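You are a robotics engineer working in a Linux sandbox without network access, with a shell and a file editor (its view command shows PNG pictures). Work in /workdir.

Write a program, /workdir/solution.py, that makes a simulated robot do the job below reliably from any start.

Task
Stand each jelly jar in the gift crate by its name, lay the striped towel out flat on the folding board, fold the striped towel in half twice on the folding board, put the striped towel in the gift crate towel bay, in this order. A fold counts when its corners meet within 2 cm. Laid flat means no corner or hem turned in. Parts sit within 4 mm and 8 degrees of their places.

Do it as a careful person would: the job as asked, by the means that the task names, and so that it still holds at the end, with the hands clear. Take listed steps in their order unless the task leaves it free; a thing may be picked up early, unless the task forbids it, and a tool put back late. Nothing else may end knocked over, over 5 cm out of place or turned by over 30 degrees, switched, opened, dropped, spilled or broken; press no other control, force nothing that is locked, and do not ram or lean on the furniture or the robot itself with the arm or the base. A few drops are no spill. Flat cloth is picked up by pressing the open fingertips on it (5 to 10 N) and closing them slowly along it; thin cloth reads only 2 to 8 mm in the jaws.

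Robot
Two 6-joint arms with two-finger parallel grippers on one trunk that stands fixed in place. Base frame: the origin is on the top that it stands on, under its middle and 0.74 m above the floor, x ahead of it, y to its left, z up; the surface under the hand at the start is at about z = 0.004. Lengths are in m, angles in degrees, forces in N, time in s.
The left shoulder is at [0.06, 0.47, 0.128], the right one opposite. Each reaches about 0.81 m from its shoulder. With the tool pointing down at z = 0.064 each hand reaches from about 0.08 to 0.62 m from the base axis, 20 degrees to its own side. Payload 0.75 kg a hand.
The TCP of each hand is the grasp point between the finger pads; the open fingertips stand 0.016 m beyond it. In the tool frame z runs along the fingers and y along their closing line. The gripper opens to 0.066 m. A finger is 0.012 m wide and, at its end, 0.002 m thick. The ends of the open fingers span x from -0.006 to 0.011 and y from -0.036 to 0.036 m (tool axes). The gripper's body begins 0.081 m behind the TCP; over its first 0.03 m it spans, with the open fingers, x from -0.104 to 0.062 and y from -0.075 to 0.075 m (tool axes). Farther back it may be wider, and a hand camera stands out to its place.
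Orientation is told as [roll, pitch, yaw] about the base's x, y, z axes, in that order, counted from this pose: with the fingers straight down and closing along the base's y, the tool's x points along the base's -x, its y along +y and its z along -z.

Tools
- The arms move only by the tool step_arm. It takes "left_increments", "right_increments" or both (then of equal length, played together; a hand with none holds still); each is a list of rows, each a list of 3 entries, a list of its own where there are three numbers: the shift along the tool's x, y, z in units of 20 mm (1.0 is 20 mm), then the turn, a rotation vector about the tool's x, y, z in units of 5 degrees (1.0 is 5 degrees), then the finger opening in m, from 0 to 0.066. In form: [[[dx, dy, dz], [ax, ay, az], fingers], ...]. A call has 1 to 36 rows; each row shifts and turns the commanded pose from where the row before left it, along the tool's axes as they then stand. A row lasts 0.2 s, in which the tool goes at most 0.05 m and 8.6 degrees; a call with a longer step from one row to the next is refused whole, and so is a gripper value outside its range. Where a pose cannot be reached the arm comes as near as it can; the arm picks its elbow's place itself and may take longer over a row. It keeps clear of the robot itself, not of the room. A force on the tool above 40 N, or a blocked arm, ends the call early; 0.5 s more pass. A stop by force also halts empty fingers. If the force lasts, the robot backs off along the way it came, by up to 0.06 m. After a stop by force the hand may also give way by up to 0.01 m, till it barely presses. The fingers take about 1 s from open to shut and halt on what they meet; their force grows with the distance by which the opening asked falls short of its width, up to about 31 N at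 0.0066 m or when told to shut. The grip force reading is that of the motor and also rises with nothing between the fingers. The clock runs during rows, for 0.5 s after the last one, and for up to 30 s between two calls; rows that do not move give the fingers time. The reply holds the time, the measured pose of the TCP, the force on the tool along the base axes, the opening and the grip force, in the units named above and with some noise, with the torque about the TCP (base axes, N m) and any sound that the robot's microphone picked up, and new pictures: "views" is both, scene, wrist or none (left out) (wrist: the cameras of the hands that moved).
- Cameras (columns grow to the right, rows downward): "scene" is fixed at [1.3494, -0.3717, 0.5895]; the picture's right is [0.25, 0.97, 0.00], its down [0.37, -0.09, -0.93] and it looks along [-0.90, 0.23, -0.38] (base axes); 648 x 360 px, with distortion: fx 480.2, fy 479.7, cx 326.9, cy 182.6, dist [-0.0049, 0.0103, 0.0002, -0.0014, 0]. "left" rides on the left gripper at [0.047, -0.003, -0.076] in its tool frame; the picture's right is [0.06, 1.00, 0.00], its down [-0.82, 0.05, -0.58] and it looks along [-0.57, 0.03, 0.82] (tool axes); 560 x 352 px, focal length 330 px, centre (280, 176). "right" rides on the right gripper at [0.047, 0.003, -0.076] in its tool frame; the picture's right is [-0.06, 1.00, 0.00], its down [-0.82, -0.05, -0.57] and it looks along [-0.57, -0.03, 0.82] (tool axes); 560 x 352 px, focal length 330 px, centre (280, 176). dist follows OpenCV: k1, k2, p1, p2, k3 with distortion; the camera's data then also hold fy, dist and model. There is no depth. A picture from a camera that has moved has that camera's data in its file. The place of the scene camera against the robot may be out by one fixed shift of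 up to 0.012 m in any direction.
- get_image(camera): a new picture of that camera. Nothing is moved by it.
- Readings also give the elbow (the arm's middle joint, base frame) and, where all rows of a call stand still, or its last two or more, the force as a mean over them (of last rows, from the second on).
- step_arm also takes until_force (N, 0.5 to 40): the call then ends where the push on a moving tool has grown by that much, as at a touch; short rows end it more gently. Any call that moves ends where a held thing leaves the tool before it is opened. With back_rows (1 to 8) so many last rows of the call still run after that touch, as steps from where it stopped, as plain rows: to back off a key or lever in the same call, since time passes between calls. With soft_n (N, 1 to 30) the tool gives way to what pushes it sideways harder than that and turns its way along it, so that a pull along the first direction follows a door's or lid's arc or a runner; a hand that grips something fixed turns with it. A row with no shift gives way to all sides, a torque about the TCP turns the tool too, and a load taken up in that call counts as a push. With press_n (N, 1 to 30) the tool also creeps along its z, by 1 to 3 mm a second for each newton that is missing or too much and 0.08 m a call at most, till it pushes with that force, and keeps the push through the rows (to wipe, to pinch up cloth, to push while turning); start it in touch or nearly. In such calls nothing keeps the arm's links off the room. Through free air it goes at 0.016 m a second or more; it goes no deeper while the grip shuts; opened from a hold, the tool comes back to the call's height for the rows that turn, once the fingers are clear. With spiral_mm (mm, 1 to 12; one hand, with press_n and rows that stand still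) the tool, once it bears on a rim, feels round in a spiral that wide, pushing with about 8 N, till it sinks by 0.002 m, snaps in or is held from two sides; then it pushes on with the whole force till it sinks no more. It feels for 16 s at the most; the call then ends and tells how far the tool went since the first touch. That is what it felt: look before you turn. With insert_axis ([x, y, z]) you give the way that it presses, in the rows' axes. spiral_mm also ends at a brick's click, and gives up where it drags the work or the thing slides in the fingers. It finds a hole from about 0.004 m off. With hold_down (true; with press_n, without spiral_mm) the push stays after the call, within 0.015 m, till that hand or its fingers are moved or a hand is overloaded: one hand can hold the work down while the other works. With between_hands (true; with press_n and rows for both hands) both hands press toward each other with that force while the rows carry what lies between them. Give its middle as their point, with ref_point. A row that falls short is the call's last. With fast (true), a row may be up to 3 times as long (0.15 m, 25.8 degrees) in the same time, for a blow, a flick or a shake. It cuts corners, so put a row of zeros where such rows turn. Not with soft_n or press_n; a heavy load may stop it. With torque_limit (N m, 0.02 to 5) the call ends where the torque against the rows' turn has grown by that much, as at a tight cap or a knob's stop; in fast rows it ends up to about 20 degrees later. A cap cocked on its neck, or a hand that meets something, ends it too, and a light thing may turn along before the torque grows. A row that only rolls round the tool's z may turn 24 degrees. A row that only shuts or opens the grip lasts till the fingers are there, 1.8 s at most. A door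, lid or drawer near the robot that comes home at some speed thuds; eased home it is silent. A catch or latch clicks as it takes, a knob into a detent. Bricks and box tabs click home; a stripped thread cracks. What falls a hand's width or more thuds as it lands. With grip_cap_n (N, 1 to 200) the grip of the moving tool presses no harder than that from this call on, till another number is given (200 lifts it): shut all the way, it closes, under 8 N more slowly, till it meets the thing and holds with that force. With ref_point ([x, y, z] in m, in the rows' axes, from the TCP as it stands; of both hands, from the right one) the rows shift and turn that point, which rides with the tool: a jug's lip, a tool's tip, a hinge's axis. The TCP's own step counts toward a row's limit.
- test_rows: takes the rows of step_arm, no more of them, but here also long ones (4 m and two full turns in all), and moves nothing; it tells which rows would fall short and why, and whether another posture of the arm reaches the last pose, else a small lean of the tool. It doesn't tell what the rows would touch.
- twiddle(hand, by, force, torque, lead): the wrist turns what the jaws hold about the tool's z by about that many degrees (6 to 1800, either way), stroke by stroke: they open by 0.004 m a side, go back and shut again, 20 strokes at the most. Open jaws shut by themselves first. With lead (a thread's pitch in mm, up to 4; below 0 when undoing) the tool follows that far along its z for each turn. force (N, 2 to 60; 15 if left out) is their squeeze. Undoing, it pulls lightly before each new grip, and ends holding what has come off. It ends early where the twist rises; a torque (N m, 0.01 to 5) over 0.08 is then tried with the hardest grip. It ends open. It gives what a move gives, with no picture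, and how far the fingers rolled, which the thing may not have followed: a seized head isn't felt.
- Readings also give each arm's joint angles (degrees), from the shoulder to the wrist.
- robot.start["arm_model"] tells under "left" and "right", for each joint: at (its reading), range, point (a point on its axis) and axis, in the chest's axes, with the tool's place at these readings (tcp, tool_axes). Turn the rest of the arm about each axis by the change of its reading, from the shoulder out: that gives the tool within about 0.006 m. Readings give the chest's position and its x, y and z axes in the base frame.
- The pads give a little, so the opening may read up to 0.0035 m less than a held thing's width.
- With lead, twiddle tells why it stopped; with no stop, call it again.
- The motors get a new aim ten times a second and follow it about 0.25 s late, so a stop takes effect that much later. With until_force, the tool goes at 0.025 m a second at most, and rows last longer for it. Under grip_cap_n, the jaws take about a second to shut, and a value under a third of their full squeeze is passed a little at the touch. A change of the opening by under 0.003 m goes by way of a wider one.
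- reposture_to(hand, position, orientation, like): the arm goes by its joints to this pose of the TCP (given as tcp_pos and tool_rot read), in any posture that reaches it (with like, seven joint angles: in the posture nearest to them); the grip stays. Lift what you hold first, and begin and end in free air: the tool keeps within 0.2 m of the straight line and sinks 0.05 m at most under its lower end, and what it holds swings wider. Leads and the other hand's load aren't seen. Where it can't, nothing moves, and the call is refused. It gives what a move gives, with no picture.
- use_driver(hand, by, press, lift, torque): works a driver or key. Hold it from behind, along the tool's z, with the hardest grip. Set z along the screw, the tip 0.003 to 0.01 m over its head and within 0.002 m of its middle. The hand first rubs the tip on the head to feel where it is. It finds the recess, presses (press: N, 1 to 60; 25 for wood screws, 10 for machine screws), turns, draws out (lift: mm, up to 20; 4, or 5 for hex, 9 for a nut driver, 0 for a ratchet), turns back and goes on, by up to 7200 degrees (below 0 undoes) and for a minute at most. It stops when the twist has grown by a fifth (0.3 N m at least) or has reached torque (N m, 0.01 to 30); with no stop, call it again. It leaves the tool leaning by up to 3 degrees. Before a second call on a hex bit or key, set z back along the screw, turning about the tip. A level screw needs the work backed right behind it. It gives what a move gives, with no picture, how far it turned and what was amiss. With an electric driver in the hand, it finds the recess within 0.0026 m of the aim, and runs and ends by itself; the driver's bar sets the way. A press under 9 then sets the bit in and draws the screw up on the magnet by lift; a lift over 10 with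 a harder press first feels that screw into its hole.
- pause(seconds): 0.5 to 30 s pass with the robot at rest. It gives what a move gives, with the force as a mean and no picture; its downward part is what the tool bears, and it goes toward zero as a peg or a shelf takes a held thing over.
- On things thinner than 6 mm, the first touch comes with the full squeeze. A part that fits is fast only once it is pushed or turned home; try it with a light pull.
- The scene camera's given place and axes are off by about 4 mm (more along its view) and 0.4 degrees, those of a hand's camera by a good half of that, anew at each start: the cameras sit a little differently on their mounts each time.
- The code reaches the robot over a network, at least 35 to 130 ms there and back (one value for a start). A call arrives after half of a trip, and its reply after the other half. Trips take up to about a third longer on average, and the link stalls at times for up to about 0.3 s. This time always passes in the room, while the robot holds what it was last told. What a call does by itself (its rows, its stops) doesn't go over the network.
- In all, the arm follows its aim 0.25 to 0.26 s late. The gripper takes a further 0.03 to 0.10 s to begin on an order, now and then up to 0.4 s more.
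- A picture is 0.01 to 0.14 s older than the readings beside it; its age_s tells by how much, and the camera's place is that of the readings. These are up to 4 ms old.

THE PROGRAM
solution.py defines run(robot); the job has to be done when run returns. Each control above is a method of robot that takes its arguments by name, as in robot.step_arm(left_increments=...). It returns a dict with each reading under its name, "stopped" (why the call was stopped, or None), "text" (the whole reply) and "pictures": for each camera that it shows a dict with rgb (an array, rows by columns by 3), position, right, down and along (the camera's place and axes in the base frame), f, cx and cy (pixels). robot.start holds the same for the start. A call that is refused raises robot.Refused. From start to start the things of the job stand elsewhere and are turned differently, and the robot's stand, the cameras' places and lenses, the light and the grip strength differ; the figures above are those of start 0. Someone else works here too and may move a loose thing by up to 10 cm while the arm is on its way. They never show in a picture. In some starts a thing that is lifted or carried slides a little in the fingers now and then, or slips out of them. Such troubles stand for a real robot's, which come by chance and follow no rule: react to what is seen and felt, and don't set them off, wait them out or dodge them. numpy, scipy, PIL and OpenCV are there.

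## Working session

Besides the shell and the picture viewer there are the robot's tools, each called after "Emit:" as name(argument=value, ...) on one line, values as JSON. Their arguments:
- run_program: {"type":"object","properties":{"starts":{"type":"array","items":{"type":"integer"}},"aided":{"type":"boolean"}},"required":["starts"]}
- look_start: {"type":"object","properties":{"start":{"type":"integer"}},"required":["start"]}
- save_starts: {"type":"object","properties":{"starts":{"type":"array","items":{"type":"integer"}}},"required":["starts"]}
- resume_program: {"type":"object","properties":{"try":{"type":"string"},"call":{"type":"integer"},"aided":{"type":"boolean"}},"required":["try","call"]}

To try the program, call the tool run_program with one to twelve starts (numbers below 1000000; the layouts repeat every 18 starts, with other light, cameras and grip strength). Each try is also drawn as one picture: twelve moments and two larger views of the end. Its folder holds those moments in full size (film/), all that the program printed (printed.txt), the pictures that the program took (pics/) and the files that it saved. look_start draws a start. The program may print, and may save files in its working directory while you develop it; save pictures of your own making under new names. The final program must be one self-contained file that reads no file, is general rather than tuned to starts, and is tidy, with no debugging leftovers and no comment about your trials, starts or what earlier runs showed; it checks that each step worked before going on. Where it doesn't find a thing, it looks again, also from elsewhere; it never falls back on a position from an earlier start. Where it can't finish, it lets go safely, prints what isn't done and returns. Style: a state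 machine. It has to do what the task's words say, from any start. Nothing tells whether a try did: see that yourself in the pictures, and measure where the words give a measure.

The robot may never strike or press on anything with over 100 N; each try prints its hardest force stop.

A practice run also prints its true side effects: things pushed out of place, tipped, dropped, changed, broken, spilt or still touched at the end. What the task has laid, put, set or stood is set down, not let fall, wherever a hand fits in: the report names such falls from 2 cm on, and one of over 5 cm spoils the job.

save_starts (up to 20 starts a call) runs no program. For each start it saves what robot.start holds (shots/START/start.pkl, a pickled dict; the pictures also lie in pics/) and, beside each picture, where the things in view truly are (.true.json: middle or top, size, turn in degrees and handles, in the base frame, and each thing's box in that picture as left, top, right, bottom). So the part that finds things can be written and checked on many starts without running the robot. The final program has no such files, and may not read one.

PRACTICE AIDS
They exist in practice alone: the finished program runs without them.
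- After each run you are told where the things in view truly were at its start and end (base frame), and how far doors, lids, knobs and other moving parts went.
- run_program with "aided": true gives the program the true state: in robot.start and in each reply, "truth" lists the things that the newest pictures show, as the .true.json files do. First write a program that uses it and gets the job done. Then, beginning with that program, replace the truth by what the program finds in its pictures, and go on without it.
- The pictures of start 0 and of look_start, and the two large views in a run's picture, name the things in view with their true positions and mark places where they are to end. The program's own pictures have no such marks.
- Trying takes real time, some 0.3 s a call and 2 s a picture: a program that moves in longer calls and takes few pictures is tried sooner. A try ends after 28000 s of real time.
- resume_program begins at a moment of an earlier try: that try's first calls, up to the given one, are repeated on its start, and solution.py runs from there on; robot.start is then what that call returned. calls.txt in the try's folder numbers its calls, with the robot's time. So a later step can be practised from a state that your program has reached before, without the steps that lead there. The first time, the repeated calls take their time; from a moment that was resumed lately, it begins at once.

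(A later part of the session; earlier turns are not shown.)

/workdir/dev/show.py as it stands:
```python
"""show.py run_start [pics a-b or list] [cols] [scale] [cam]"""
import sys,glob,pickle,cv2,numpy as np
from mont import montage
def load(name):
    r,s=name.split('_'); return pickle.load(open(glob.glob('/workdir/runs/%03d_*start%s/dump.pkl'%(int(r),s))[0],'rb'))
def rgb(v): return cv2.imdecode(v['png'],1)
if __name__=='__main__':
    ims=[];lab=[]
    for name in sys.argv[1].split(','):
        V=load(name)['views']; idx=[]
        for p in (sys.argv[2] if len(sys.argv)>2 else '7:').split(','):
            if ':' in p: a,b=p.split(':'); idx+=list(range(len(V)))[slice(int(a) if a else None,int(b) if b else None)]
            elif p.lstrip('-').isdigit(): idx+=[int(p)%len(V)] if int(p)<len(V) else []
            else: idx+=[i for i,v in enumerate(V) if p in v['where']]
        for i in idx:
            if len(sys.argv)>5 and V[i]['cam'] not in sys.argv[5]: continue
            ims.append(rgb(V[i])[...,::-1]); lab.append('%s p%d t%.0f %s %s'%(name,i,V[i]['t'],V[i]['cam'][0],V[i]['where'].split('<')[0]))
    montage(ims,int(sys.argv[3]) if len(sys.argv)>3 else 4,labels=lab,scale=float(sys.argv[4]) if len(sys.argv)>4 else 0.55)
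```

Emit:
resume_program(try="022_start11", call=196, aided=true)

```text
start 11: the program ran to its end; ended at 319 s after 50 calls; force stops 0; side effects: none; picture: runs/045_start11/film.png
truly, at the start (base frame, m): cherry jelly jar middle [0.015, 0.235, 0.032], turned 152.0 degrees; peach jelly jar middle [0.153, 0.11, 0.032], turned -51.0 degrees; grape jelly jar middle [0.081, 0.314, 0.032], turned 58.0 degrees; mint jelly jar middle [0.139, 0.228, 0.032], turned 98.0 degrees; striped towel middle [0.398, -0.468, 0.018], its own corners [[0.317, -0.56, 0.001], [0.326, -0.5, 0.001], [0.388, -0.358, 0.004], [0.419, -0.487, 0.025]], 28% lying open; folding board top [0.31, -0.145, 0.004], turned 90.0 degrees; gift crate towel bay top [0.345, 0.192, 0.006], turned 90.0 degrees; gift crate middle [0.345, 0.24, 0.021], turned 90.0 degrees
truly, at the end (base frame, m): cherry jelly jar middle [0.254, 0.353, 0.038], turned -146.0 degrees; peach jelly jar middle [0.315, 0.355, 0.038], turned -14.0 degrees; grape jelly jar middle [0.377, 0.355, 0.038], turned 111.0 degrees; mint jelly jar middle [0.439, 0.353, 0.038], turned 130.0 degrees; striped towel middle [0.292, -0.143, 0.011], its own corners [[0.245, 0.016, 0.007], [0.245, 0.031, 0.007], [0.263, -0.324, 0.005], [0.228, -0.274, 0.005]], 47% lying open; folding board top [0.31, -0.145, 0.004], turned 90.0 degrees; gift crate middle [0.345, 0.24, 0.021], turned 90.0 degrees
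survey@261 spread@261 fold_lengthwise@262 check_strip@300 fold_across@307 Trouble in fold_across: the right hand does not reach the hem at [ 0.21 -0.32]
spread@315
```

```bash
cd /workdir/dev; grep -h "^NOTE\|^RESULT\|^HEM\|^STATE\|Error" ../runs/045*/dbg.txt | sed -E 's/ outer d [-0-9.]+ z [-0-9.]+//; s/ F \[[^]]*\]//; s/ aside [-0-9.]+//' | cut -c1-270; python3 show.py 45_11 '3:' 6 0.5
```

```text
STATE survey 261.3
STATE spread 261.3
STATE fold_lengthwise 262.8
NOTE PINCHED t280 [[187, -34, 11], [183, -243, 23]] [0.0024, 0.0024] C [[168,1,5],[416,40,5],[424,-317,6],[174,-273,5]] 0.041
NOTE FALL t284 [[142, -35, 288], [145, -236, 287]] [0.0024, 0.0024] C [[127,-31,253],[168,28,83],[182,-301,89],[137,-240,253]] 0.304
NOTE FALL t288 [[385, -37, 77], [385, -238, 75]] [0.0024, 0.0024] C [[373,-28,41],[244,21,8],[265,-322,5],[376,-247,44]] 0.093
NOTE FALL t291 [[261, -31, 79], [260, -239, 85]] [0.0024, 0.0024] C [[246,-20,45],[244,23,7],[265,-323,5],[253,-240,51]] 0.102
HEM left [0.21   0.0406] 0.027500000000000052 0.02350000000000005
HEM right [ 0.21   -0.3142] None -0.00949999999999998
NOTE ABOVE left t292 w 2.4 at [242, -34, 60] corner [238, 17] C [[229,-25,25],[244,23,7],[265,-323,5],[235,-242,27]]
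NOTE ABOVE right t292 w 2.4 at [242, -239, 62] corner [210, -314] C [[229,-25,25],[244,23,7],[265,-323,5],[235,-242,27]]
HEM left [0.2375 0.0171] 0.0025000000000000304 0.0015000000000000295
HEM right [ 0.21   -0.3142] 0.012500000000000039 None
NOTE ABOVE left t294 w 2.4 at [250, -59, 42] corner [240, 16] C [[235,-41,10],[245,24,7],[264,-323,5],[226,-239,5]]
NOTE ABOVE right t294 w 2.4 at [226, -237, 35] corner [223, -314] C [[235,-41,10],[245,24,7],[264,-323,5],[226,-239,5]]
NOTE DOWN left t296 w 2.4 at [251, -60, 12] corner [240, 16] C [[236,-21,7],[248,29,7],[264,-323,5],[231,-242,5]]
NOTE DOWN right t296 w 2.4 at [234, -238, 14] corner [223, -314] C [[236,-21,7],[248,29,7],[264,-323,5],[231,-242,5]]
NOTE OPEN left t300 w 59.8 at [253, -35, 7] corner [240, 16] C [[241,12,6],[244,29,5],[264,-327,5],[229,-277,5]]
NOTE OPEN right t300 w 59.8 at [234, -269, 6] corner [223, -314] C [[241,12,6],[244,29,5],[264,-327,5],[229,-277,5]]
STATE check_strip 300.9
RESULT [0.127 0.354] 0-1 [0, -15, 0] 3-2 [-35, 50, 0] 0-3 [17, 290, 2] 1-2 [-18, 355, 2] spread 355 open 0.47 top 44 c0 [0.245, 0.016, 0.007] ('| size', array([0.1422, 0.3444]), 'gaps', array([0.034, 0.01 , 0.046, 0.013]), 'dent 0.036', Frame(centre=array([ 0.2908, -0.1
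STATE fold_across 307.7
STATE spread 315.0
```

View /workdir/tmp/m.png

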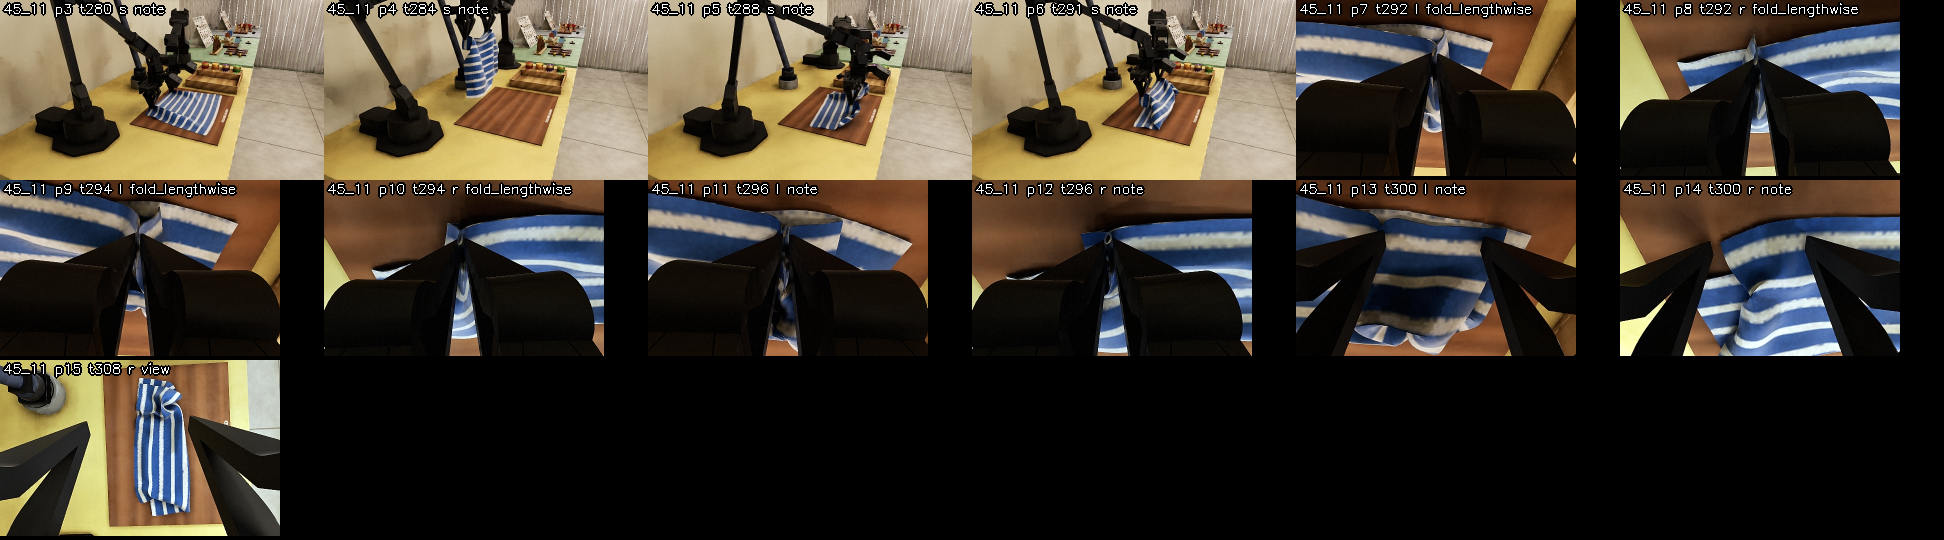

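```bash
cd /workdir/dev; wc -l parts/*; cat parts/70_fold.py; cat parts/80_job.py
```

```text
   23 parts/00_head.py
  161 parts/10_geometry.py
  259 parts/20_arm.py
   94 parts/30_board.py
  121 parts/33_crate.py
  246 parts/36_jars.py
  129 parts/40_outline.py
  187 parts/50_cloth.py
  225 parts/60_spread.py
  229 parts/70_fold.py
  145 parts/80_job.py
 1819 total
# ---------------------------------------------------------------- folding the towel and putting it away

class Hem(namedtuple("Hem", "corner way side inset yaw lean aside", defaults=(0.0,))):
    """A place on a hem, `inset` along `side` from a corner, and how a hand stands there.

    `way` leads from the hem into the cloth. The hand leans that way by `lean`, and along the hem by `aside`.
    """

    def place(self, inward, z):
        return at_height(self.corner + self.inset * self.side + inward * self.way, z)

    def axes(self, share=1.0):
        x, y = share * self.lean * self.way
        return spin([y, -x, 0]) @ tool_axes(self.yaw, self.aside)

    def goal(self, inward, z, opening=OPEN):
        """The goal that puts the outer fingertip so far inward of the hem."""
        axes = self.axes()
        to_middle = opening / 2 * axes[:, 1] * np.sign(axes[:2, 1] @ self.way)
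        return Goal(self.place(inward, z) + to_middle, axes, opening)

    def seen_in(self, view):
        """The hem with its corner where a close view shows it. None if the view does not show it."""
        outline = Outline([view], self.corner, 0.13)
        outward, sideways = outline.edge(self.corner, self.way, self.side), outline.edge(self.corner, self.side, self.way)
        dbg('HEM', view.arm.name, self.corner, outward, sideways)  # DBG
        if outward is None:
            return None
        return self._replace(corner=self.corner + outward * self.way + (sideways or 0.0) * self.side)


class Folder:
    """Folds the towel hem to hem, and carries it to the bay by its hems."""

    RUN_UP, FORCE = 0.012, 7
    PLEAT, MARGIN = 0.076, 0.012        # of the inner finger, from the corner and from the hem
    NEAR_HEM = 0.21
    WATERFALL = (([(0.22, 0.14), (0.19, 0.29), (0.145, 0.29)], 0.2),
                 ([(0.15, 0.25), (0.19, 0.2), (0.29, 0.13), (0.385, 0.075)], 0.12),
                 ([(0.32, 0.105), (0.26, 0.085)], 0.12))
    STYLES = "PPP"  # DBG
    OVERHANGS = {'A': (0.04, 0.04), 'B': (0.04, 0.04), 'P': (0.03, 0.028)}  # DBG

    def __init__(self, cloth):
        self.cloth, self.rig, self.board = cloth, cloth.rig, cloth.board

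    @staticmethod
    def in_reach(arm, hem, *spots):
        """The hem with the least lean along it that lets the hand reach these (inward, z, opening) spots."""
        for aside in sorted(np.arange(-36, 37, 2.0), key=abs):
            if all(arm.reaches(hem._replace(aside=aside).goal(*spot)) for spot in spots):
                return hem._replace(aside=aside)
        raise Trouble(f"the {arm.name} hand does not reach the hem at {hem.corner.round(2)}")

    def make_room(self, box, end):
        """Slide the folded towel along if a fingertip has no room on the board beyond this end. Tells whether it did."""
        right = self.rig.right
        lacking = (end * self.board.local(box.corners)[:, 1]).max() + self.RUN_UP + 0.005 - BOARD_HALF[1]
        if lacking > 0:
            spot = box.frame.place([0, -end * box.size[1] / 4])
            self.cloth.drag({right: spot}, {right: spot - end * (lacking + 0.012) * box.along})
        return lacking > 0

    def take(self, hems, step):
        """Pinch hems with all their layers. Returns them as they were seen from close by, or None.

        The outer fingertip is pressed on the board and pushes the hem up into an arch, on which the fingers close.
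        """
        rig, style = self.rig, self.STYLES[step]
        lean, outer, opening, end = {'A': ((2, 3, 5)[step], -0.009, 0.062, 0.036), 'B': (0, 0.006, 0.047, 0.036),
                                     'P': ((22, 25, 20)[step], -0.012, OPEN, 0.028)}[style]
        dbg('STYLE', step, style); rig.robot.log.append(dict(style=style, step=step))  # DBG
        hems = {arm: self.in_reach(arm, hem._replace(lean=lean), (outer, 0.03, opening), (end, BOARD_TOP, SHUT)) for arm, hem in hems.items()}
        rig.move({arm: [hem.goal(outer, 0.045, opening)] for arm, hem in hems.items()}, rest=1)
        hems = {arm: hem.seen_in(rig.look(arm)) for arm, hem in hems.items()}
        if not all(hems.values()):
            return None
        rig.close_in({arm: [hem.goal(outer, BOARD_TOP + z, opening) for z in (0.025, 0.013, 0.005)]
                      for arm, hem in hems.items()}, 0.15)
        floor = lambda arm: arm.pose.at[2] - arm.width / 2 * abs(arm.pose.axes[2, 1])
        if style == 'P':
            rig.move({arm: [Goal()] for arm in hems}, least_rows=4, press_n=5)
            note(self, 'TOUCH', hems)  # DBG
            for inward, opening, rest in ((0.02, OPEN, 0), (end, SHUT, 2)):
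                rig.move({arm: [hem.goal(inward, floor(arm), opening)] for arm, hem in hems.items()},
                         speed=0.025, least_rows=7, rest=rest, press_n=5)
        else:
            self.cloth.press(list(hems), self.FORCE)
            note(self, 'TOUCH', hems)  # DBG
            shift = end - outer - opening / 2
            if rig.move({arm: [Goal(arm.goal.at + at_height(shift * hem.way, 0), None, SHUT)] for arm, hem in hems.items()},
                        least_rows=8, rest=2, press_n=self.FORCE):
                rig.move({arm: [Goal(opening=SHUT)] for arm in hems}, rest=3)
        note(self, 'SHUT', hems)  # DBG
        rig.move({arm: [Goal(arm.pose.at + 0.02 * UP, hem.axes(), SHUT)] for arm, hem in hems.items()}, speed=0.06)
        if all(map(self.cloth.holds, hems)):
            return hems
        self.let_go(hems)
        return None

    def let_go(self, hems, outward=0.02):
        """Open the hands away from the cloth, and lift them."""
        self.rig.move({arm: [Goal(arm.goal.at - at_height(outward * hem.way, 0), None, 0.05)] for arm, hem in hems.items()},
                      least_rows=6, rest=1)
        self.cloth.lift_off(hems)

    def fold(self, hems, ends, step, pull):
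        """Turn each hand's hem over onto the one at its other end. Tells whether the hands held all the way.

        The towel is first drawn taut by `pull`. What stands beyond the pinch, the `overhang`, unrolls when let go.
        """
        rig, cloth = self.rig, self.cloth
        hems, overhang = self.take(hems, step), self.OVERHANGS[self.STYLES[step]][step]
        if not hems:
            return False
        rig.move({arm: [Goal(arm.goal.at - at_height(pull * hem.way, 0))] for arm, hem in hems.items()}, speed=0.06, rest=1)
        note(self, 'PULLED', hems, True)  # DBG
        starts = {arm: at_height(arm.pose.at, 0.016) for arm in hems}
        ends = {arm: end._replace(corner=end.corner + (pull + 0.01) * end.way, aside=hems[arm].aside) for arm, end in ends.items()}

        def arc(arm, angle):
            way = ends[arm].place(overhang, 0.022) - starts[arm]
            cosine, sine = toward(angle)
            lean = np.interp(angle, [0, 120], [-hems[arm].lean, ends[arm].lean])
            return Goal(starts[arm] + (1 - cosine) / 2 * way + 0.4 * sine * length(way) * UP, ends[arm]._replace(lean=lean).axes())

        for angles in ((50, 90, 120, 150), (180,)):
            rig.move({arm: [arc(arm, angle) for angle in angles] for arm in hems}, speed=0.09, rest=1)
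            if not all(map(cloth.holds, hems)):
                cloth.put_down(list(hems))
                return False
            ends = {arm: end.seen_in(rig.look(arm)) or end for arm, end in ends.items()}
            note(self, 'ARC%d' % angles[-1], ends)  # DBG
        rig.close_in({arm: [arc(arm, 180)] for arm in hems})
        rig.settle(list(hems), 0.002, 2)
        note(self, 'DOWN', ends, True)  # DBG
        # The trailing finger sweeps the overhang out, as one turns a page.
        rig.move({arm: [Goal(end.place(overhang - 0.004, 0.022), None, 0.018)] for arm, end in ends.items()}, rest=2)
        for gone, z, share, speed in ((0.024, 0.042, 1, 0.04), (0.049, 0.042, 0.5, 0.06), (0.049, 0.085, 0, 0.1)):
            rig.move({arm: [Goal(end.place(overhang - gone, z), end.axes(share))] for arm, end in ends.items()}, speed)
        return True

    def fold_lengthwise(self, box):
        """Hang the towel from its near hem, lay out the lower half, and bring the hem back onto the other one.

        Each hand holds a pleat near its corner. Tells whether they held all the way.
        """
        rig, cloth = self.rig, self.cloth

        def pleat(side):
            return lambda tip: Grip(tip.at + (self.PLEAT - 0.026) * side + self.MARGIN * box.across, box.across, 0.026 * side)

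        if not cloth.take({arm: (tip, pleat(-arm.side * box.along)) for arm, tip in zip(rig.arms, (box.tips[3], box.tips[0]))}):
            return False
        note(self, 'PINCHED', {}, True)  # DBG
        span = length(rig.left.goal.at[:2] - rig.right.goal.at[:2])
        ys = {arm: self.board.centre[1] + 0.012 + arm.side * span / 2 for arm in rig.arms}
        for path, speed in self.WATERFALL:
            if not cloth.carry({arm: [(x, y, z, 0) for x, z in path] for arm, y in ys.items()}, speed):
                cloth.put_down(rig.arms)
                return False
            rig.settle(rig.arms, 0.004, 1)
            note(self, 'FALL', {}, True)  # DBG
        ends = {arm: Hem(np.array([self.NEAR_HEM, y + arm.side * self.PLEAT]), toward(0), toward(-90 * arm.side), self.PLEAT, 0, 0)
                for arm, y in ys.items()}
        for short, z in ((0.02, 0.06), (0.004, 0.032)):
            rig.close_in({arm: [arm.upright(end.place(self.MARGIN + short, z), end.yaw)] for arm, end in ends.items()})
            ends = {arm: end.seen_in(rig.look(arm)) or end for arm, end in ends.items()}
            note(self, 'ABOVE', ends)  # DBG
        rig.close_in({arm: [arm.upright(end.place(self.MARGIN, 0.015), end.yaw)] for arm, end in ends.items()})
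        rig.settle(rig.arms, 0.002, 1)
        note(self, 'DOWN', ends, True)  # DBG
        held = all(map(cloth.holds, rig.arms))
        # The inner fingers pin both layers while the outer ones stroke the pleats out.
        rig.move({arm: [Goal()] for arm in ends}, least_rows=4, press_n=3)
        rig.move({arm: [Goal(arm.goal.at - at_height(0.03 * end.side, 0), None, 0.06)] for arm, end in ends.items()},
                 least_rows=9, rest=1, press_n=3)
        note(self, 'OPEN', ends, True)  # DBG
        cloth.lift_off(rig.arms)
        return held

    def fold_across(self, box):
        """The right end of the strip onto the left one, with the right hand."""
        near_right, _, _, near_left = box.corners
        hem = Hem(near_right, box.along, box.across, 0.05, heading(-box.across), 0)
        pull = np.clip(near_left[1] - min(self.board.centre[1] + 0.175, 0.07), 0.015 * (self.STYLES[1] == 'P'), 0.05)
        lean = np.interp(near_left[1] - pull, [0.07, 0.11], [15, 0])        # as far as the arm reaches
        end = hem._replace(corner=near_left, way=-box.along, lean=lean)
        return self.fold({self.rig.right: hem}, {self.rig.right: end}, 1, pull)

    def lift(self, box):
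        """Lift the folded towel by its hems with the left hand. Returns the hold, or None."""
        left = self.rig.left
        hems = self.take({left: Hem(box.corners[3], -box.along, box.across, 0.052, heading(box.across), 0)}, 2)
        if not hems:
            return None
        hem = hems[left]
        self.rig.go(left, *(left.upright(hem.place(inward, z), hem.yaw) for inward, z in ((0.04, 0.07), (0.07, 0.15), (0.06, 0.22))),
                    speed=0.1)
        note(self, 'LIFTED', hems, True)  # DBG
        return hem

    def stow(self, held, crate):
        """Lay the hanging towel in the bay, the same side up. Tells whether the hand held all the way."""
        rig, left = self.rig, self.rig.left
        way, side = toward(crate.yaw + 180), toward(crate.yaw - 90)
        hem = Hem(crate.place(BAY + TOWEL[::-1] / 4), way, side, held.inset, crate.yaw - 90, 0)
        overhang = 0.014 if self.STYLES[2] == 'P' else 0.03
        for path, speed in (([(0.125, 0.22), (0.125, 0.17)], 0.15),
                            ([(0.11, 0.14), (0.08, 0.108), (0.03, 0.05), (0.008, 0.028), (0.0, 0.019)], 0.08)):
            if not self.cloth.holds(left):
                return False
            rig.go(left, *(Goal(hem.place(overhang + behind, z), hem.axes()) for behind, z in path), speed=speed)
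            rig.settle([left], 0.003, 1)
        note(self, 'IN', {left: hem}, True)  # DBG
        laid = self.cloth.holds(left)
        rig.go(left, hem.goal(-0.016, 0.019, 0.05), least_rows=6, rest=1)
        self.cloth.lift_off([left])
        return laid

    def take_out(self, outline, crate):
        """Lift the towel out of the crate and put it on the board. Tells whether the hand held."""
        cloth, left = self.cloth, self.rig.left
        spot = outline.points[length(outline.points - crate.place(BAY)).argmin()]
        held = cloth.pinch({left: Grip(spot, toward(-90))})
        x, y = self.board.place([-0.03, 0.1])
        held = held and cloth.carry({left: [(*spot, 0.3, -90), (x, y - 0.06, 0.27, -90), (x, y, 0.1, -90)]}, 0.15)
        cloth.put_down([left])
        return held
# ---------------------------------------------------------------- the job

class Job:
    """The state machine. Each state does one thing, checks what came of it and names the next state."""

    # How often each state may be entered, and what is still not done in it.
    STEPS = ("stand the jars in the crate", "lay the towel flat", "fold the towel twice", "put the towel in the bay")
    STATES = {"survey": (3, 0), "jars": (24, 0), "spread": (80, 1), "fold_lengthwise": (12, 2),
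              "check_strip": (30, 2), "fold_across": (18, 2), "check_pack": (24, 2), "stow": (14, 3), "take_out": (8, 1), "check": (4, 3)}

    def __init__(self, robot):
        self.rig = Rig(robot)
        self.board = self.jar_work = self.cloth = self.spreader = self.folder = None
        self.likely = None      # where to look for the towel first
        self.box = None         # the rectangle round the towel, flat or folded

    def survey(self):
        """Find the board, and calibrate both arms on it."""
        rig = self.rig
        for arm in rig.arms:
            rig.park(arm)
        views = [rig.look()]
        board = find_board(views[0]) or find_board(rig.look(rig.right))
        if board is None:
            raise Trouble("the folding board is not seen")
        plans = {rig.left: [(-105, 0, 0.35, 0.1), (-75, 15, 0.35, 0), (-60, 0, 0.42, 0.1)],
                 rig.right: [(-15, -25, 0.35, 0), (90, 15, 0.35, -0.05), (150, -35, 0.35, -0.05)]}
        for arm, plan in plans.items():
            rig.make_way(arm)
            for yaw, lean, distance, aside in plan:
                rig.travel(arm, arm.viewpoint(at_height(board.place([0, aside]), BOARD_TOP), yaw, lean, distance))
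                views.append(rig.look(arm))
            arm.fingers = finger_mask(views[-len(plan):])
        self.board, agreeing = calibrate(rig, views, board)
        dbg('board', self.board, agreeing)  # DBG
        if np.median(agreeing) < 40:
            raise Trouble("the board's edges are not seen clearly")
        self.jar_work, self.cloth = Jars(rig, self.board), Cloth(rig, self.board)
        self.spreader, self.folder = Spreader(self.cloth), Folder(self.cloth)
        self.likely = self.board.place([0.05, -0.29])
        return "jars"

    def jars(self):
        """Stand one more jar in the crate."""
        work = self.jar_work
        if work.crate is None:
            work.survey_crate()
        if work.to_do:
            work.search()
            work.move_one()
        return "jars" if work.to_do else "spread"

    def spread(self):
        """Handle the towel once, unless it is seen to lie flat on the board."""
        outline = self.cloth.find(self.likely)
        self.likely = self.board.centre
        self.box = self.spreader.handle(outline)
        return "fold_lengthwise" if self.box else "spread"

    def measure(self, outline, size):
        """Keep the folded towel's rectangle. Tells whether it has this size, with no layer standing out."""
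        self.box = Rectangle(outline) if outline.area > 0.012 else None
        dbg('RESULT', size, pairs(self.rig), self.box and ('| size', self.box.size, 'gaps', self.box.gaps.round(3), 'dent %.3f' % self.box.dents.max(), self.box.frame))  # DBG
        return bool(self.box) and (abs(self.box.size - size) < self.TOLERANCE).all()

    TOLERANCE = 0.022

    def fold_lengthwise(self):
        self.likely = self.box.frame.centre
        return "check_strip" if self.folder.fold_lengthwise(self.box) else "spread"

    def check_strip(self):
        self.rig.make_way(self.rig.right)
        outline = self.cloth.overview(self.board.place([-0.06, 0.005]), distance=0.42)
        return "fold_across" if self.measure(outline, TOWEL / [2, 1]) else "spread"

    def fold_across(self):
        if self.folder.make_room(self.box, -1) or not self.folder.fold_across(self.box):
            return "check_strip"
        self.likely = self.rig.right.goal.at[:2] + [0.01, -0.11]
        return "check_pack"

    def check_pack(self):
        self.rig.make_way(self.rig.right)
        outline = self.cloth.overview(self.likely, distance=0.28)
        return "stow" if self.measure(outline, TOWEL / 2) else "spread"

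    def stow(self):
        self.likely = self.box.frame.centre
        if self.folder.make_room(self.box, 1):
            return "check_pack"
        self.rig.make_way(self.rig.left)
        held = self.folder.lift(self.box)
        if not held:
            return "check_pack"
        return "check" if self.folder.stow(held, self.jar_work.crate) else "take_out"

    def in_bay(self):
        return self.cloth.overview(self.jar_work.crate.place(BAY), self.rig.left, 0.3, (0,))

    def take_out(self):
        """Bring a towel that does not lie well in the bay back to the board."""
        outline, crate = self.in_bay(), self.jar_work.crate
        if (abs(crate.local(outline.points)) < CRATE_HALF).all(axis=1).sum() < 300:
            return "spread"
        self.folder.take_out(outline, crate)
        return "take_out"

    def check(self):
        """See that the towel lies folded in its bay and that all jars still stand."""
        if not self.measure(self.in_bay(), TOWEL / 2):
            return "take_out"
        self.jar_work.survey_crate()
        return "jars" if self.jar_work.to_do else "done"

    def free_hands(self):
        """Set down whatever is held, and take the hands out of the way."""
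        for arm in self.rig.arms:
            if self.jar_work and self.jar_work.holds(arm):
                self.jar_work.set_down(arm)
        if self.cloth:
            self.cloth.put_down(self.rig.arms)
        for arm in sorted(self.rig.arms, key=lambda arm: -arm.side * arm.goal.at[1]):
            self.rig.go(arm, Goal(at_height(arm.goal.at, max(arm.goal.at[2], 0.12))))
            self.rig.park(arm)


def run(robot):
    job, state, entered = Job(robot), "survey", Counter()
    while state != "done":
        most, step = job.STATES[state]
        entered[state] += 1
        if entered[state] > most:
            print("Giving up. Not done:", "; ".join(job.STEPS[step:]))
            break
        try:
            dbg('STATE', state, robot.t)  # DBG
            if job.stop(state): break  # DBG
            state = getattr(job, state)()
        except (Trouble, robot.Refused) as trouble:
            print(f"Trouble in {state}: {trouble}")
            dbg(_tb.format_exc())  # DBG
            job.free_hands()
            state = state if state in ("survey", "jars", "take_out") else "take_out" if step == 3 else "spread"
    job.free_hands()
```

```bash
cd /workdir/dev; cat parts/50_cloth.py; cat x5.py; cat x8.py; cat common.py; cat build.py
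```

```text
# ---------------------------------------------------------------- handling cloth

TOWEL = np.array([0.254, 0.354])        # across and along the stripes
CLOTH_TOP = BOARD_TOP + 0.002

# A pinch: its place, the way its ridge runs into the cloth, the shift of the hand while it closes, the
# opening that it starts from, and places that the hand has to reach afterwards without leaning farther.
Grip = namedtuple("Grip", "at inward shift opening route", defaults=(np.zeros(2), 0.052, ()))


def tip_grip(tip):
    """A pinch across a tip of any shape."""
    return Grip(tip.at + (0.038 if tip.flaw < 35 else 0.028) * tip.inward, tip.inward)


def corner_grip(tip, along):
    """A pinch that gathers the start of the corner's edge `along`, and leaves the rest of it where it lies."""
    across = unit(tip.inward - (tip.inward @ along) * along)
    return Grip(tip.at + 0.034 * along + 0.013 * across, across, 0.024 * along)


class Cloth:
    """Looking at the towel, pinching it, carrying it and letting it go."""

    PINCH_FORCE, DRAG_FORCE = 7, 4
    MOST_LEAN = 22
    GATHERED = 0.06         # of an edge, by a corner grip

    def __init__(self, rig, board):
        self.rig, self.board = rig, board
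        self.facing = {}        # hand -> its yaw less the heading from its pinch into the cloth
        self.shifts = {}        # hand -> its shift while it closed, in tool axes

    def view(self, target, arm, distance, yaws, least_lean=-35):
        pose = arm.vantage(at_height(target, CLOTH_TOP), distance, arm.by_least_turn(yaws), least_lean)
        self.rig.travel(arm, pose, OPEN)
        return self.rig.look(arm)

    def overview(self, target, arm=None, distance=0.47, yaws=(90, -90), least_lean=-35):
        """The towel's outline from high above a point, with the longer side of the view along y."""
        return Outline([self.view(target, arm or self.rig.right, distance, yaws, least_lean)], target)

    def find(self, likely):
        """The towel's whole outline, looked for where it is likely to lie and then all over its side of the table."""
        right = self.rig.right
        self.rig.make_way(right)
        for target in (likely, *self.board.place([[0, 0], [0.05, -0.3], [-0.05, 0.15], [0.05, -0.45], [-0.12, -0.2]])):
            views = []
            for _ in range(3):
                beside = self.board.local(target)[1] < -0.17
                views.append(self.view(target, right, *((0.36, (0, 45, -45, 90)) if beside else (0.47, (90, -90)))))
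                outline = Outline(views, target)
                if outline.area < 0.004:
                    break
                points, true_edge = outline.border()
                if true_edge.all():
                    return outline
                middle = (points.min(axis=0) + points.max(axis=0)) / 2
                target = middle + 0.05 * unit(points[~true_edge][np.sum(~true_edge) // 2] - middle)
            else:
                return outline
        raise Trouble("the towel is nowhere to be seen")

    def pinch_pose(self, arm, grip):
        """The pose for a pinch whose ridge runs into the cloth, or as nearly so as the arm reaches."""
        at = at_height(grip.at, BOARD_TOP)
        for askew in (0, 10, -10, 20, -20, 30, -30):
            yaw = min(heading(grip.inward) + askew + np.array([0, 180]), key=lambda yaw: abs(arm.roll(at, yaw)))
            most = self.MOST_LEAN if abs(askew) > 10 or len(grip.route) else 14
            poses = [arm.level(point, yaw, most) for point in (at, at + at_height(grip.shift, 0), *grip.route)]
            if all(poses):
                return Pose(at, min(poses, key=lambda pose: -pose.axes[2, 2]).axes)
        return None

    def close_look(self, arm, tip, grip):
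        """The same tip as the hand's camera sees it from close above. None if it is no longer there."""
        pose = self.pinch_pose(arm, grip)
        if pose is None:
            return None
        yaw, _ = yaw_and_lean(pose.axes)
        at = at_height((tip.at + grip.at) / 2 - 0.035 * toward(yaw), CLOTH_TOP) - 0.11 * pose.axes[:, 2]
        self.rig.travel(arm, arm.level(at, yaw, 40) or arm.upright(at, yaw), OPEN)
        outline = Outline([self.rig.look(arm)], tip.at, 0.1)
        same = [other for other in outline.tips() if length(other.at - tip.at) < 0.025 and other.inward @ tip.inward > 0.5]
        if same:
            return min(same, key=lambda other: length(other.at - tip.at))
        still_there = outline.area and length(outline.border()[0] - tip.at).min() < 0.015
        return tip if still_there else None

    def press(self, arms, force):
        """Press the open fingertips down, and tilt each hand little by little until both of them bear."""
        self.rig.move({arm: [Goal()] for arm in arms}, least_rows=5, press_n=force)
        ways = {}
        for _ in range(7):
            bearing = [arm for arm in arms if arm in ways or arm.force[2] > 6]
            for arm in bearing:
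                way = np.sign(arm.twist) if abs(arm.twist) > 0.12 else 0
                ways[arm] = way if ways.get(arm, way) == way else 0
            if len(bearing) == len(arms) and not any(ways.values()):
                return
            self.rig.move({arm: [Goal(None, arm.goal.axes @ turn(0, 0.7 * ways.get(arm, 0)))] for arm in arms},
                          rest=2, press_n=force)

    def come_down(self, poses, opening, heights=(0.028, 0.016, 0.007)):
        """Bring free hands from above to the last of these heights over their poses."""
        self.rig.move({arm: [Goal(*arm.upright(at_height(at, 0.07), yaw_and_lean(axes)[0]), opening)]
                       for arm, (at, axes) in poses.items()})
        self.rig.close_in({arm: [Goal(at + height * UP, axes) for height in heights] for arm, (at, axes) in poses.items()}, 0.15)

    def lift_off(self, arms):
        self.rig.move({arm: [arm.upright(arm.goal.at + 0.06 * UP, yaw_and_lean(arm.goal.axes)[0])] for arm in arms},
                      speed=0.12)

    def drag(self, spots, targets):
        """Slide the cloth over the board with the shut fingertips pressed lightly on it."""
        poses = {}
        for arm, spot in spots.items():
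            ends = [arm.level(at_height(end, BOARD_TOP), arm.bearing(spot), 50) for end in (spot, targets[arm])]
            if not all(ends):
                return False
            poses[arm] = Pose(ends[0].at, min(ends, key=lambda pose: -pose.axes[2, 2]).axes)
        self.come_down(poses, 0.008)
        self.rig.move({arm: [Goal()] for arm in spots}, least_rows=4, press_n=self.DRAG_FORCE)
        self.rig.move({arm: [Goal(at_height(targets[arm], arm.goal.at[2]))] for arm in spots}, speed=0.05,
                      press_n=self.DRAG_FORCE)
        dbg('DRAGGED', *(arm.pose.at - at_height(targets[arm], 0) for arm in spots))  # DBG
        self.lift_off(spots)
        return True

    def pinch(self, grips, force=PINCH_FORCE):
        """Press the open fingertips on the cloth and close them along it. Tells whether all hands hold."""
        rig, arms = self.rig, list(grips)
        poses = {arm: self.pinch_pose(arm, grip) for arm, grip in grips.items()}
        if not all(poses.values()):
            return False
        self.come_down(poses, grips[arms[0]].opening)
        self.press(arms, force)
        dbg('PRESSED', *map(st, arms), *((arm.pose.at - poses[arm].at)[:2] for arm in arms))  # DBG
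        closing = {arm: [Goal(arm.goal.at + at_height(grips[arm].shift, 0), None, SHUT)] for arm in arms}
        if rig.move(closing, least_rows=8, rest=2, press_n=force):
            rig.move({arm: [Goal(opening=SHUT)] for arm in arms}, rest=3)
        for arm in arms:
            self.facing[arm] = yaw_and_lean(poses[arm].axes)[0] - heading(grips[arm].inward)
            self.shifts[arm] = at_height(grips[arm].shift, 0) @ poses[arm].axes
        rig.move({arm: [Goal(arm.pose.at + 0.025 * UP, poses[arm].axes)] for arm in arms}, speed=0.08)
        return all(map(self.holds, arms))

    @staticmethod
    def holds(arm):
        return arm.opening == SHUT and arm.width > 0.0006

    def held(self, arm, at, inward):
        """The pose in which a hand's pinch is at this place with its cloth leading off toward `inward`."""
        roll = np.clip(arm.roll(at, inward + self.facing[arm]), -160, 160)
        return (at[2] < 0.03 and arm.level(at, arm.bearing(at) + roll, 35)) or arm.upright(at, arm.bearing(at) + roll)

    def carry(self, ways, speed=0.2):
        """Take each hand's pinch along its (x, y, z, inward) points. Tells whether all hands still hold."""
        self.rig.move({arm: [self.held(arm, point[:3], point[3]) for point in way] for arm, way in ways.items()}, speed)
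        return all(map(self.holds, ways))

    def release(self, arms):
        """Open and lift off, undoing the pinches so that the outer fingers draw the gathered cloth out."""
        shifts = {arm: at_height(arm.goal.axes @ self.shifts.pop(arm, np.zeros(3)), 0) for arm in arms}
        self.rig.move({arm: [Goal(arm.goal.at - shifts[arm], None, 0.05)] for arm in arms}, least_rows=5, rest=2)
        self.lift_off(arms)

    def put_down(self, arms):
        """Lower whatever the hands still hold onto the board and let go."""
        arms = [arm for arm in arms if arm.opening == SHUT]
        for arm in arms:
            if self.holds(arm):
                at = at_height(arm.goal.at, 0.02)
                at[0] = np.clip(at[0], *(self.board.centre[0] + np.array([-0.1, 0.08])))
                self.rig.go(arm, arm.upright(at, yaw_and_lean(arm.goal.axes)[0]), speed=0.15)
        if arms:
            self.release(arms)

    def take(self, wanted):
        """Look closely at each hand's (tip, way to grip it) and pinch it. Returns the tips, or None."""
        tips = {arm: self.close_look(arm, tip, grip(tip)) for arm, (tip, grip) in wanted.items()}
        if not all(tips.values()):
            return None
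        if self.pinch({arm: wanted[arm][1](tip) for arm, tip in tips.items()}):
            return tips
        self.put_down(list(tips))
        return None
exec(open('/workdir/dev/common.py').read())
def stop(job,state):
    print('%s@%d'%(state,job.rig.robot.t),end=' ')
    return state in('take_out','jars') or state=='spread' and job.box is not None
Job.stop=stop
def survey(job):
    rig=job.rig; job.board=restore(rig,'22_11'); job.jar_work,job.cloth=Jars(rig,job.board),Cloth(rig,job.board)
    job.spreader,job.folder=Spreader(job.cloth),Folder(job.cloth); job.likely=job.board.centre
    job.jar_work.crate=Frame(job.board.place([0.035,0.385]),job.board.yaw)
    return 'spread'
Job.survey=survey
run=harness(run)
exec(open('/workdir/dev/x6.py').read())
# spec: (staying finger (u along hem, v across), moving finger (u,v))
K=dict(tip=((0.045,0.009),(0.009,0.045)),along=((0.056,0.012),(0.005,0.012)),inset=((0.105,0.012),(0.05,0.012)),apex2=((0.03,0.078),(0.03,0.022)),
       tipb=((0.009,0.045),(0.045,0.009)),skew=((0.055,0.036),(0.012,0.007)),skew2=((0.075,0.008),(0.04,0.05)),b=((0.02,0.056),(0.02,0.005)))
def grab(s,corners,way,kinds):
    rig=s.rig; box=TB(s.C); G={}
    for a,c,k in zip(rig.arms,corners,kinds):
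        P=lambda uv:c-a.side*uv[0]*box.along+uv[1]*way
        p,q=map(P,K[k]); G[a]=Grip((p+q)/2,toward(heading(p-q)+90),(p-q)/2,length(p-q))
    poses={a:s.cloth.pinch_pose(a,g) for a,g in G.items()}
    rig.move({a:[Goal(*a.upright(at_height(at,0.07),yaw_and_lean(axes)[0]),G[a].opening)] for a,(at,axes) in poses.items()})
    rig.close_in({a:[Goal(at+h*UP,axes) for h in(0.028,0.016,0.007)] for a,(at,axes) in poses.items()},0.15)
    s.cloth.press(list(G),7)
    rig.move({a:[Goal(a.goal.at+at_height(G[a].shift,0),None,SHUT)] for a in G},least_rows=8,rest=2,press_n=7)
    rig.move({a:[Goal(a.pose.at+0.025*UP,poses[a].axes)] for a in G},speed=0.08); rig.look(s.L); s.see('pinched',s.R)
    return G,poses
def N(s,kinds,press=0,z=0.014):
    rig=s.rig; box=TB(s.see('start',None)); G,poses=grab(s,box.corners[[3,0]],box.across,kinds)
    ys={a:a.goal.at[1] for a in G}; v={a:K[k][0][1] for a,k in zip(rig.arms,kinds)}; yaw={a:yaw_and_lean(poses[a].axes)[0] for a in G}
    W=lambda path:{a:[a.upright([x,ys[a],max(h-v[a],0.03)],yaw[a]) for x,h in path] for a in G}
    rig.move(W([(0.27,0.14),(0.25,0.28),(0.17,0.29),(0.18,0.262),(0.235,0.225),(0.365,0.11)]),0.15); s.see('half',None)
    C=s.C[np.argsort(s.C[:,2])[:2]] if 0 else s.C[np.argsort(s.C[:,0])[:2]]; C=C[np.argsort(-C[:,1])][:,:2]; along=unit(C[0]-C[1]); across=toward(heading(along)-90)
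    ends={a:at_height(c-a.side*K[k][0][0]*along+v[a]*across,z) for a,c,k in zip(rig.arms,C,kinds)}
    rig.move({a:[a.upright([0.31,ends[a][1],0.115-v[a]],yaw[a]),a.upright(ends[a]+[0.045-v[a]/2,0,0.075-v[a]*0.7],yaw[a]),Goal(ends[a]+[0.008,0,0.025],poses[a].axes),Goal(ends[a])] for a in G},0.1)
    rig.settle(list(G),0.002,2); rig.look(s.L); s.see('down',s.R)
    if press:
        rig.move({a:[Goal()] for a in G},least_rows=4,press_n=press)
        rig.move({a:[Goal(a.goal.at-at_height(G[a].shift,0)*1.15,None,G[a].opening*1.15)] for a in G},least_rows=9,rest=1,press_n=press)
    else: rig.move({a:[Goal(a.goal.at-at_height(G[a].shift,0),None,G[a].opening)] for a in G},least_rows=6,rest=2)
    rig.look(s.L); s.see('open',s.R)
    s.cloth.lift_off(list(G)); rig.look(s.L); s.see('end',s.R); print(pairs(rig))
import os
START=int(os.getcwd().split('start')[-1].split('_')[0]) if 'start' in os.getcwd() else -1
def survey(rig):
    scene=rig.look(); board=find_board(scene); views=[scene]
    L,R=rig.left,rig.right
    rig.park(L,R)
    for arm,plan in((L,[(-105,0,.35,.1),(-75,15,.35,0),(-60,0,.42,.1)]),(R,[(-15,-25,.35,0),(90,15,.35,-.05),(150,-35,.35,-.05)])):
        for yaw,lean,dist,dy in plan:
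            rig.travel(arm,arm.viewpoint(at_height(board.place([0,dy]),BOARD_TOP),yaw,lean,dist)); views.append(rig.look(arm))
        if arm is L: rig.park(arm)
        arm.fingers=finger_mask(views[-3:])
    board,n=calibrate(rig,views,board)
    dbg('board',board,n)
    return board
def true_corners(rig):
    return np.array(rig.robot.truth['striped towel']['own_corners'])
def restore(rig,name):
    import glob,re
    r,s=name.split('_'); d=glob.glob('/workdir/runs/%03d_*start%s'%(int(r),s))[0]
    if os.path.exists(d+'/state.pkl'): st=_pickle.load(open(d+'/state.pkl','rb'))
    else:
        D=_pickle.load(open(d+'/dump.pkl','rb')); V=D['views']
        class W: pass
        def w(v): x=W(); x.rgb=cv2.imdecode(v['png'],1); return x
        m=re.search(r'board Frame\(centre=array\(\[(.*),(.*)\]\), yaw=np.float64\((.*?)\)',open(d+'/dbg.txt').read())
        st=dict(errors=V[-1]['errors'],fingers={n:finger_mask([w(v) for v in V if v['cam']==n][:3]) for n in('left','right')},board=([float(m[1]),float(m[2])],float(m[3])))
    for a in rig.arms:
        a.errors=st['errors'][a.name]; a.fingers=st['fingers'][a.name]; a.goal=a.pose; a.opening=SHUT if a.width<0.02 else a.width
    _pickle.dump(st,open('state.pkl','wb'))
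    return Frame(np.array(st['board'][0]),st['board'][1])
def pairs(rig):
    t=rig.robot.truth.get('striped towel')
    if not t: return ''
    C=true_corners(rig); d=lambda a,b:'%d-%d %s'%(a,b,((C[a]-C[b])*1e3).round().astype(int).tolist())
    return ' '.join(d(a,b) for a,b in((0,1),(3,2),(0,3),(1,2)))+' spread %.0f open %.2f top %.0f c0 %s'%(1e3*max(length(a-b) for a in C for b in C),t['lies_open'],1e3*t['top_z'],C[0].tolist())
def st(a): p=a.pose; return 'tilt %.2f z %.1f Fz %.1f Tx %.2f xy %s w %.1f'%(np.degrees(np.arcsin(p.axes[2,1])),p.at[2]*1e3,a.force[2],a.twist,p.at[:2].round(4),a.width*1e3)
def TRUE(rig,f):
    t=rig.robot.truth.get(f+' jelly jar'); return t and (t['centre'],t['tilt'],t['foot_top_z'])
def mm(a): return (np.asarray(a)*1e3).round().astype(int).tolist()
def note(F,tag,hems,look=False):
    rig=F.rig
    if look: [rig.look(a) for a in hems or [None]]
    t=rig.robot.truth.get('striped towel'); C=true_corners(rig) if t else []
    if not hems: dbg('NOTE',tag,'t%.0f'%rig.robot.t,[mm(a.pose.at) for a in rig.arms],[a.width for a in rig.arms],'C',str(mm(C)).replace(' ',''),t and t['top_z'])
    for a,h in hems.items():
        p=a.pose; y=p.axes[:,1]*np.sign(p.axes[:2,1]@h.way); o=p.at-a.width/2*y
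        dbg('NOTE',tag,a.name,'t%.0f'%rig.robot.t,'outer d %.1f z %.1f'%(1e3*(o-h.place(0,0))[:2]@h.way,1e3*o[2]),'w %.1f'%(a.width*1e3),'F',a.force,'at',mm(p.at),'corner',mm(h.corner),'aside',h.aside,'C',str(mm(C)).replace(' ',''))
        rig.robot.log.append(dict(note=tag,arm=a.name,t=rig.robot.t,at=p.at,hem=tuple(h),width=a.width,C=C,force=a.force))
"""build.py [exp]: concatenates parts into solution.py; with an experiment file it adds the debug wrapper."""
import glob,sys,os
D=os.path.dirname(os.path.abspath(__file__))
def core(): return "\n\n".join(open(f).read() for f in sorted(glob.glob(D+'/parts/*.py')))
if __name__=='__main__':
    s=core(); open(D+'/core.py','w').write(s)
    if len(sys.argv)>1 and sys.argv[1]!='final':
        s+="\n\n"+open(D+'/debug.py').read()+"\n\n"+open(D+'/'+sys.argv[1]).read()
    if sys.argv[1:]==['final']: s=''.join(l for l in s.splitlines(True) if '# DBG' not in l)
    if len(sys.argv)>1:
        compile(s,'solution.py','exec'); open(D+'/../solution.py','w').write(s); print(len(s.splitlines()),'lines')
```

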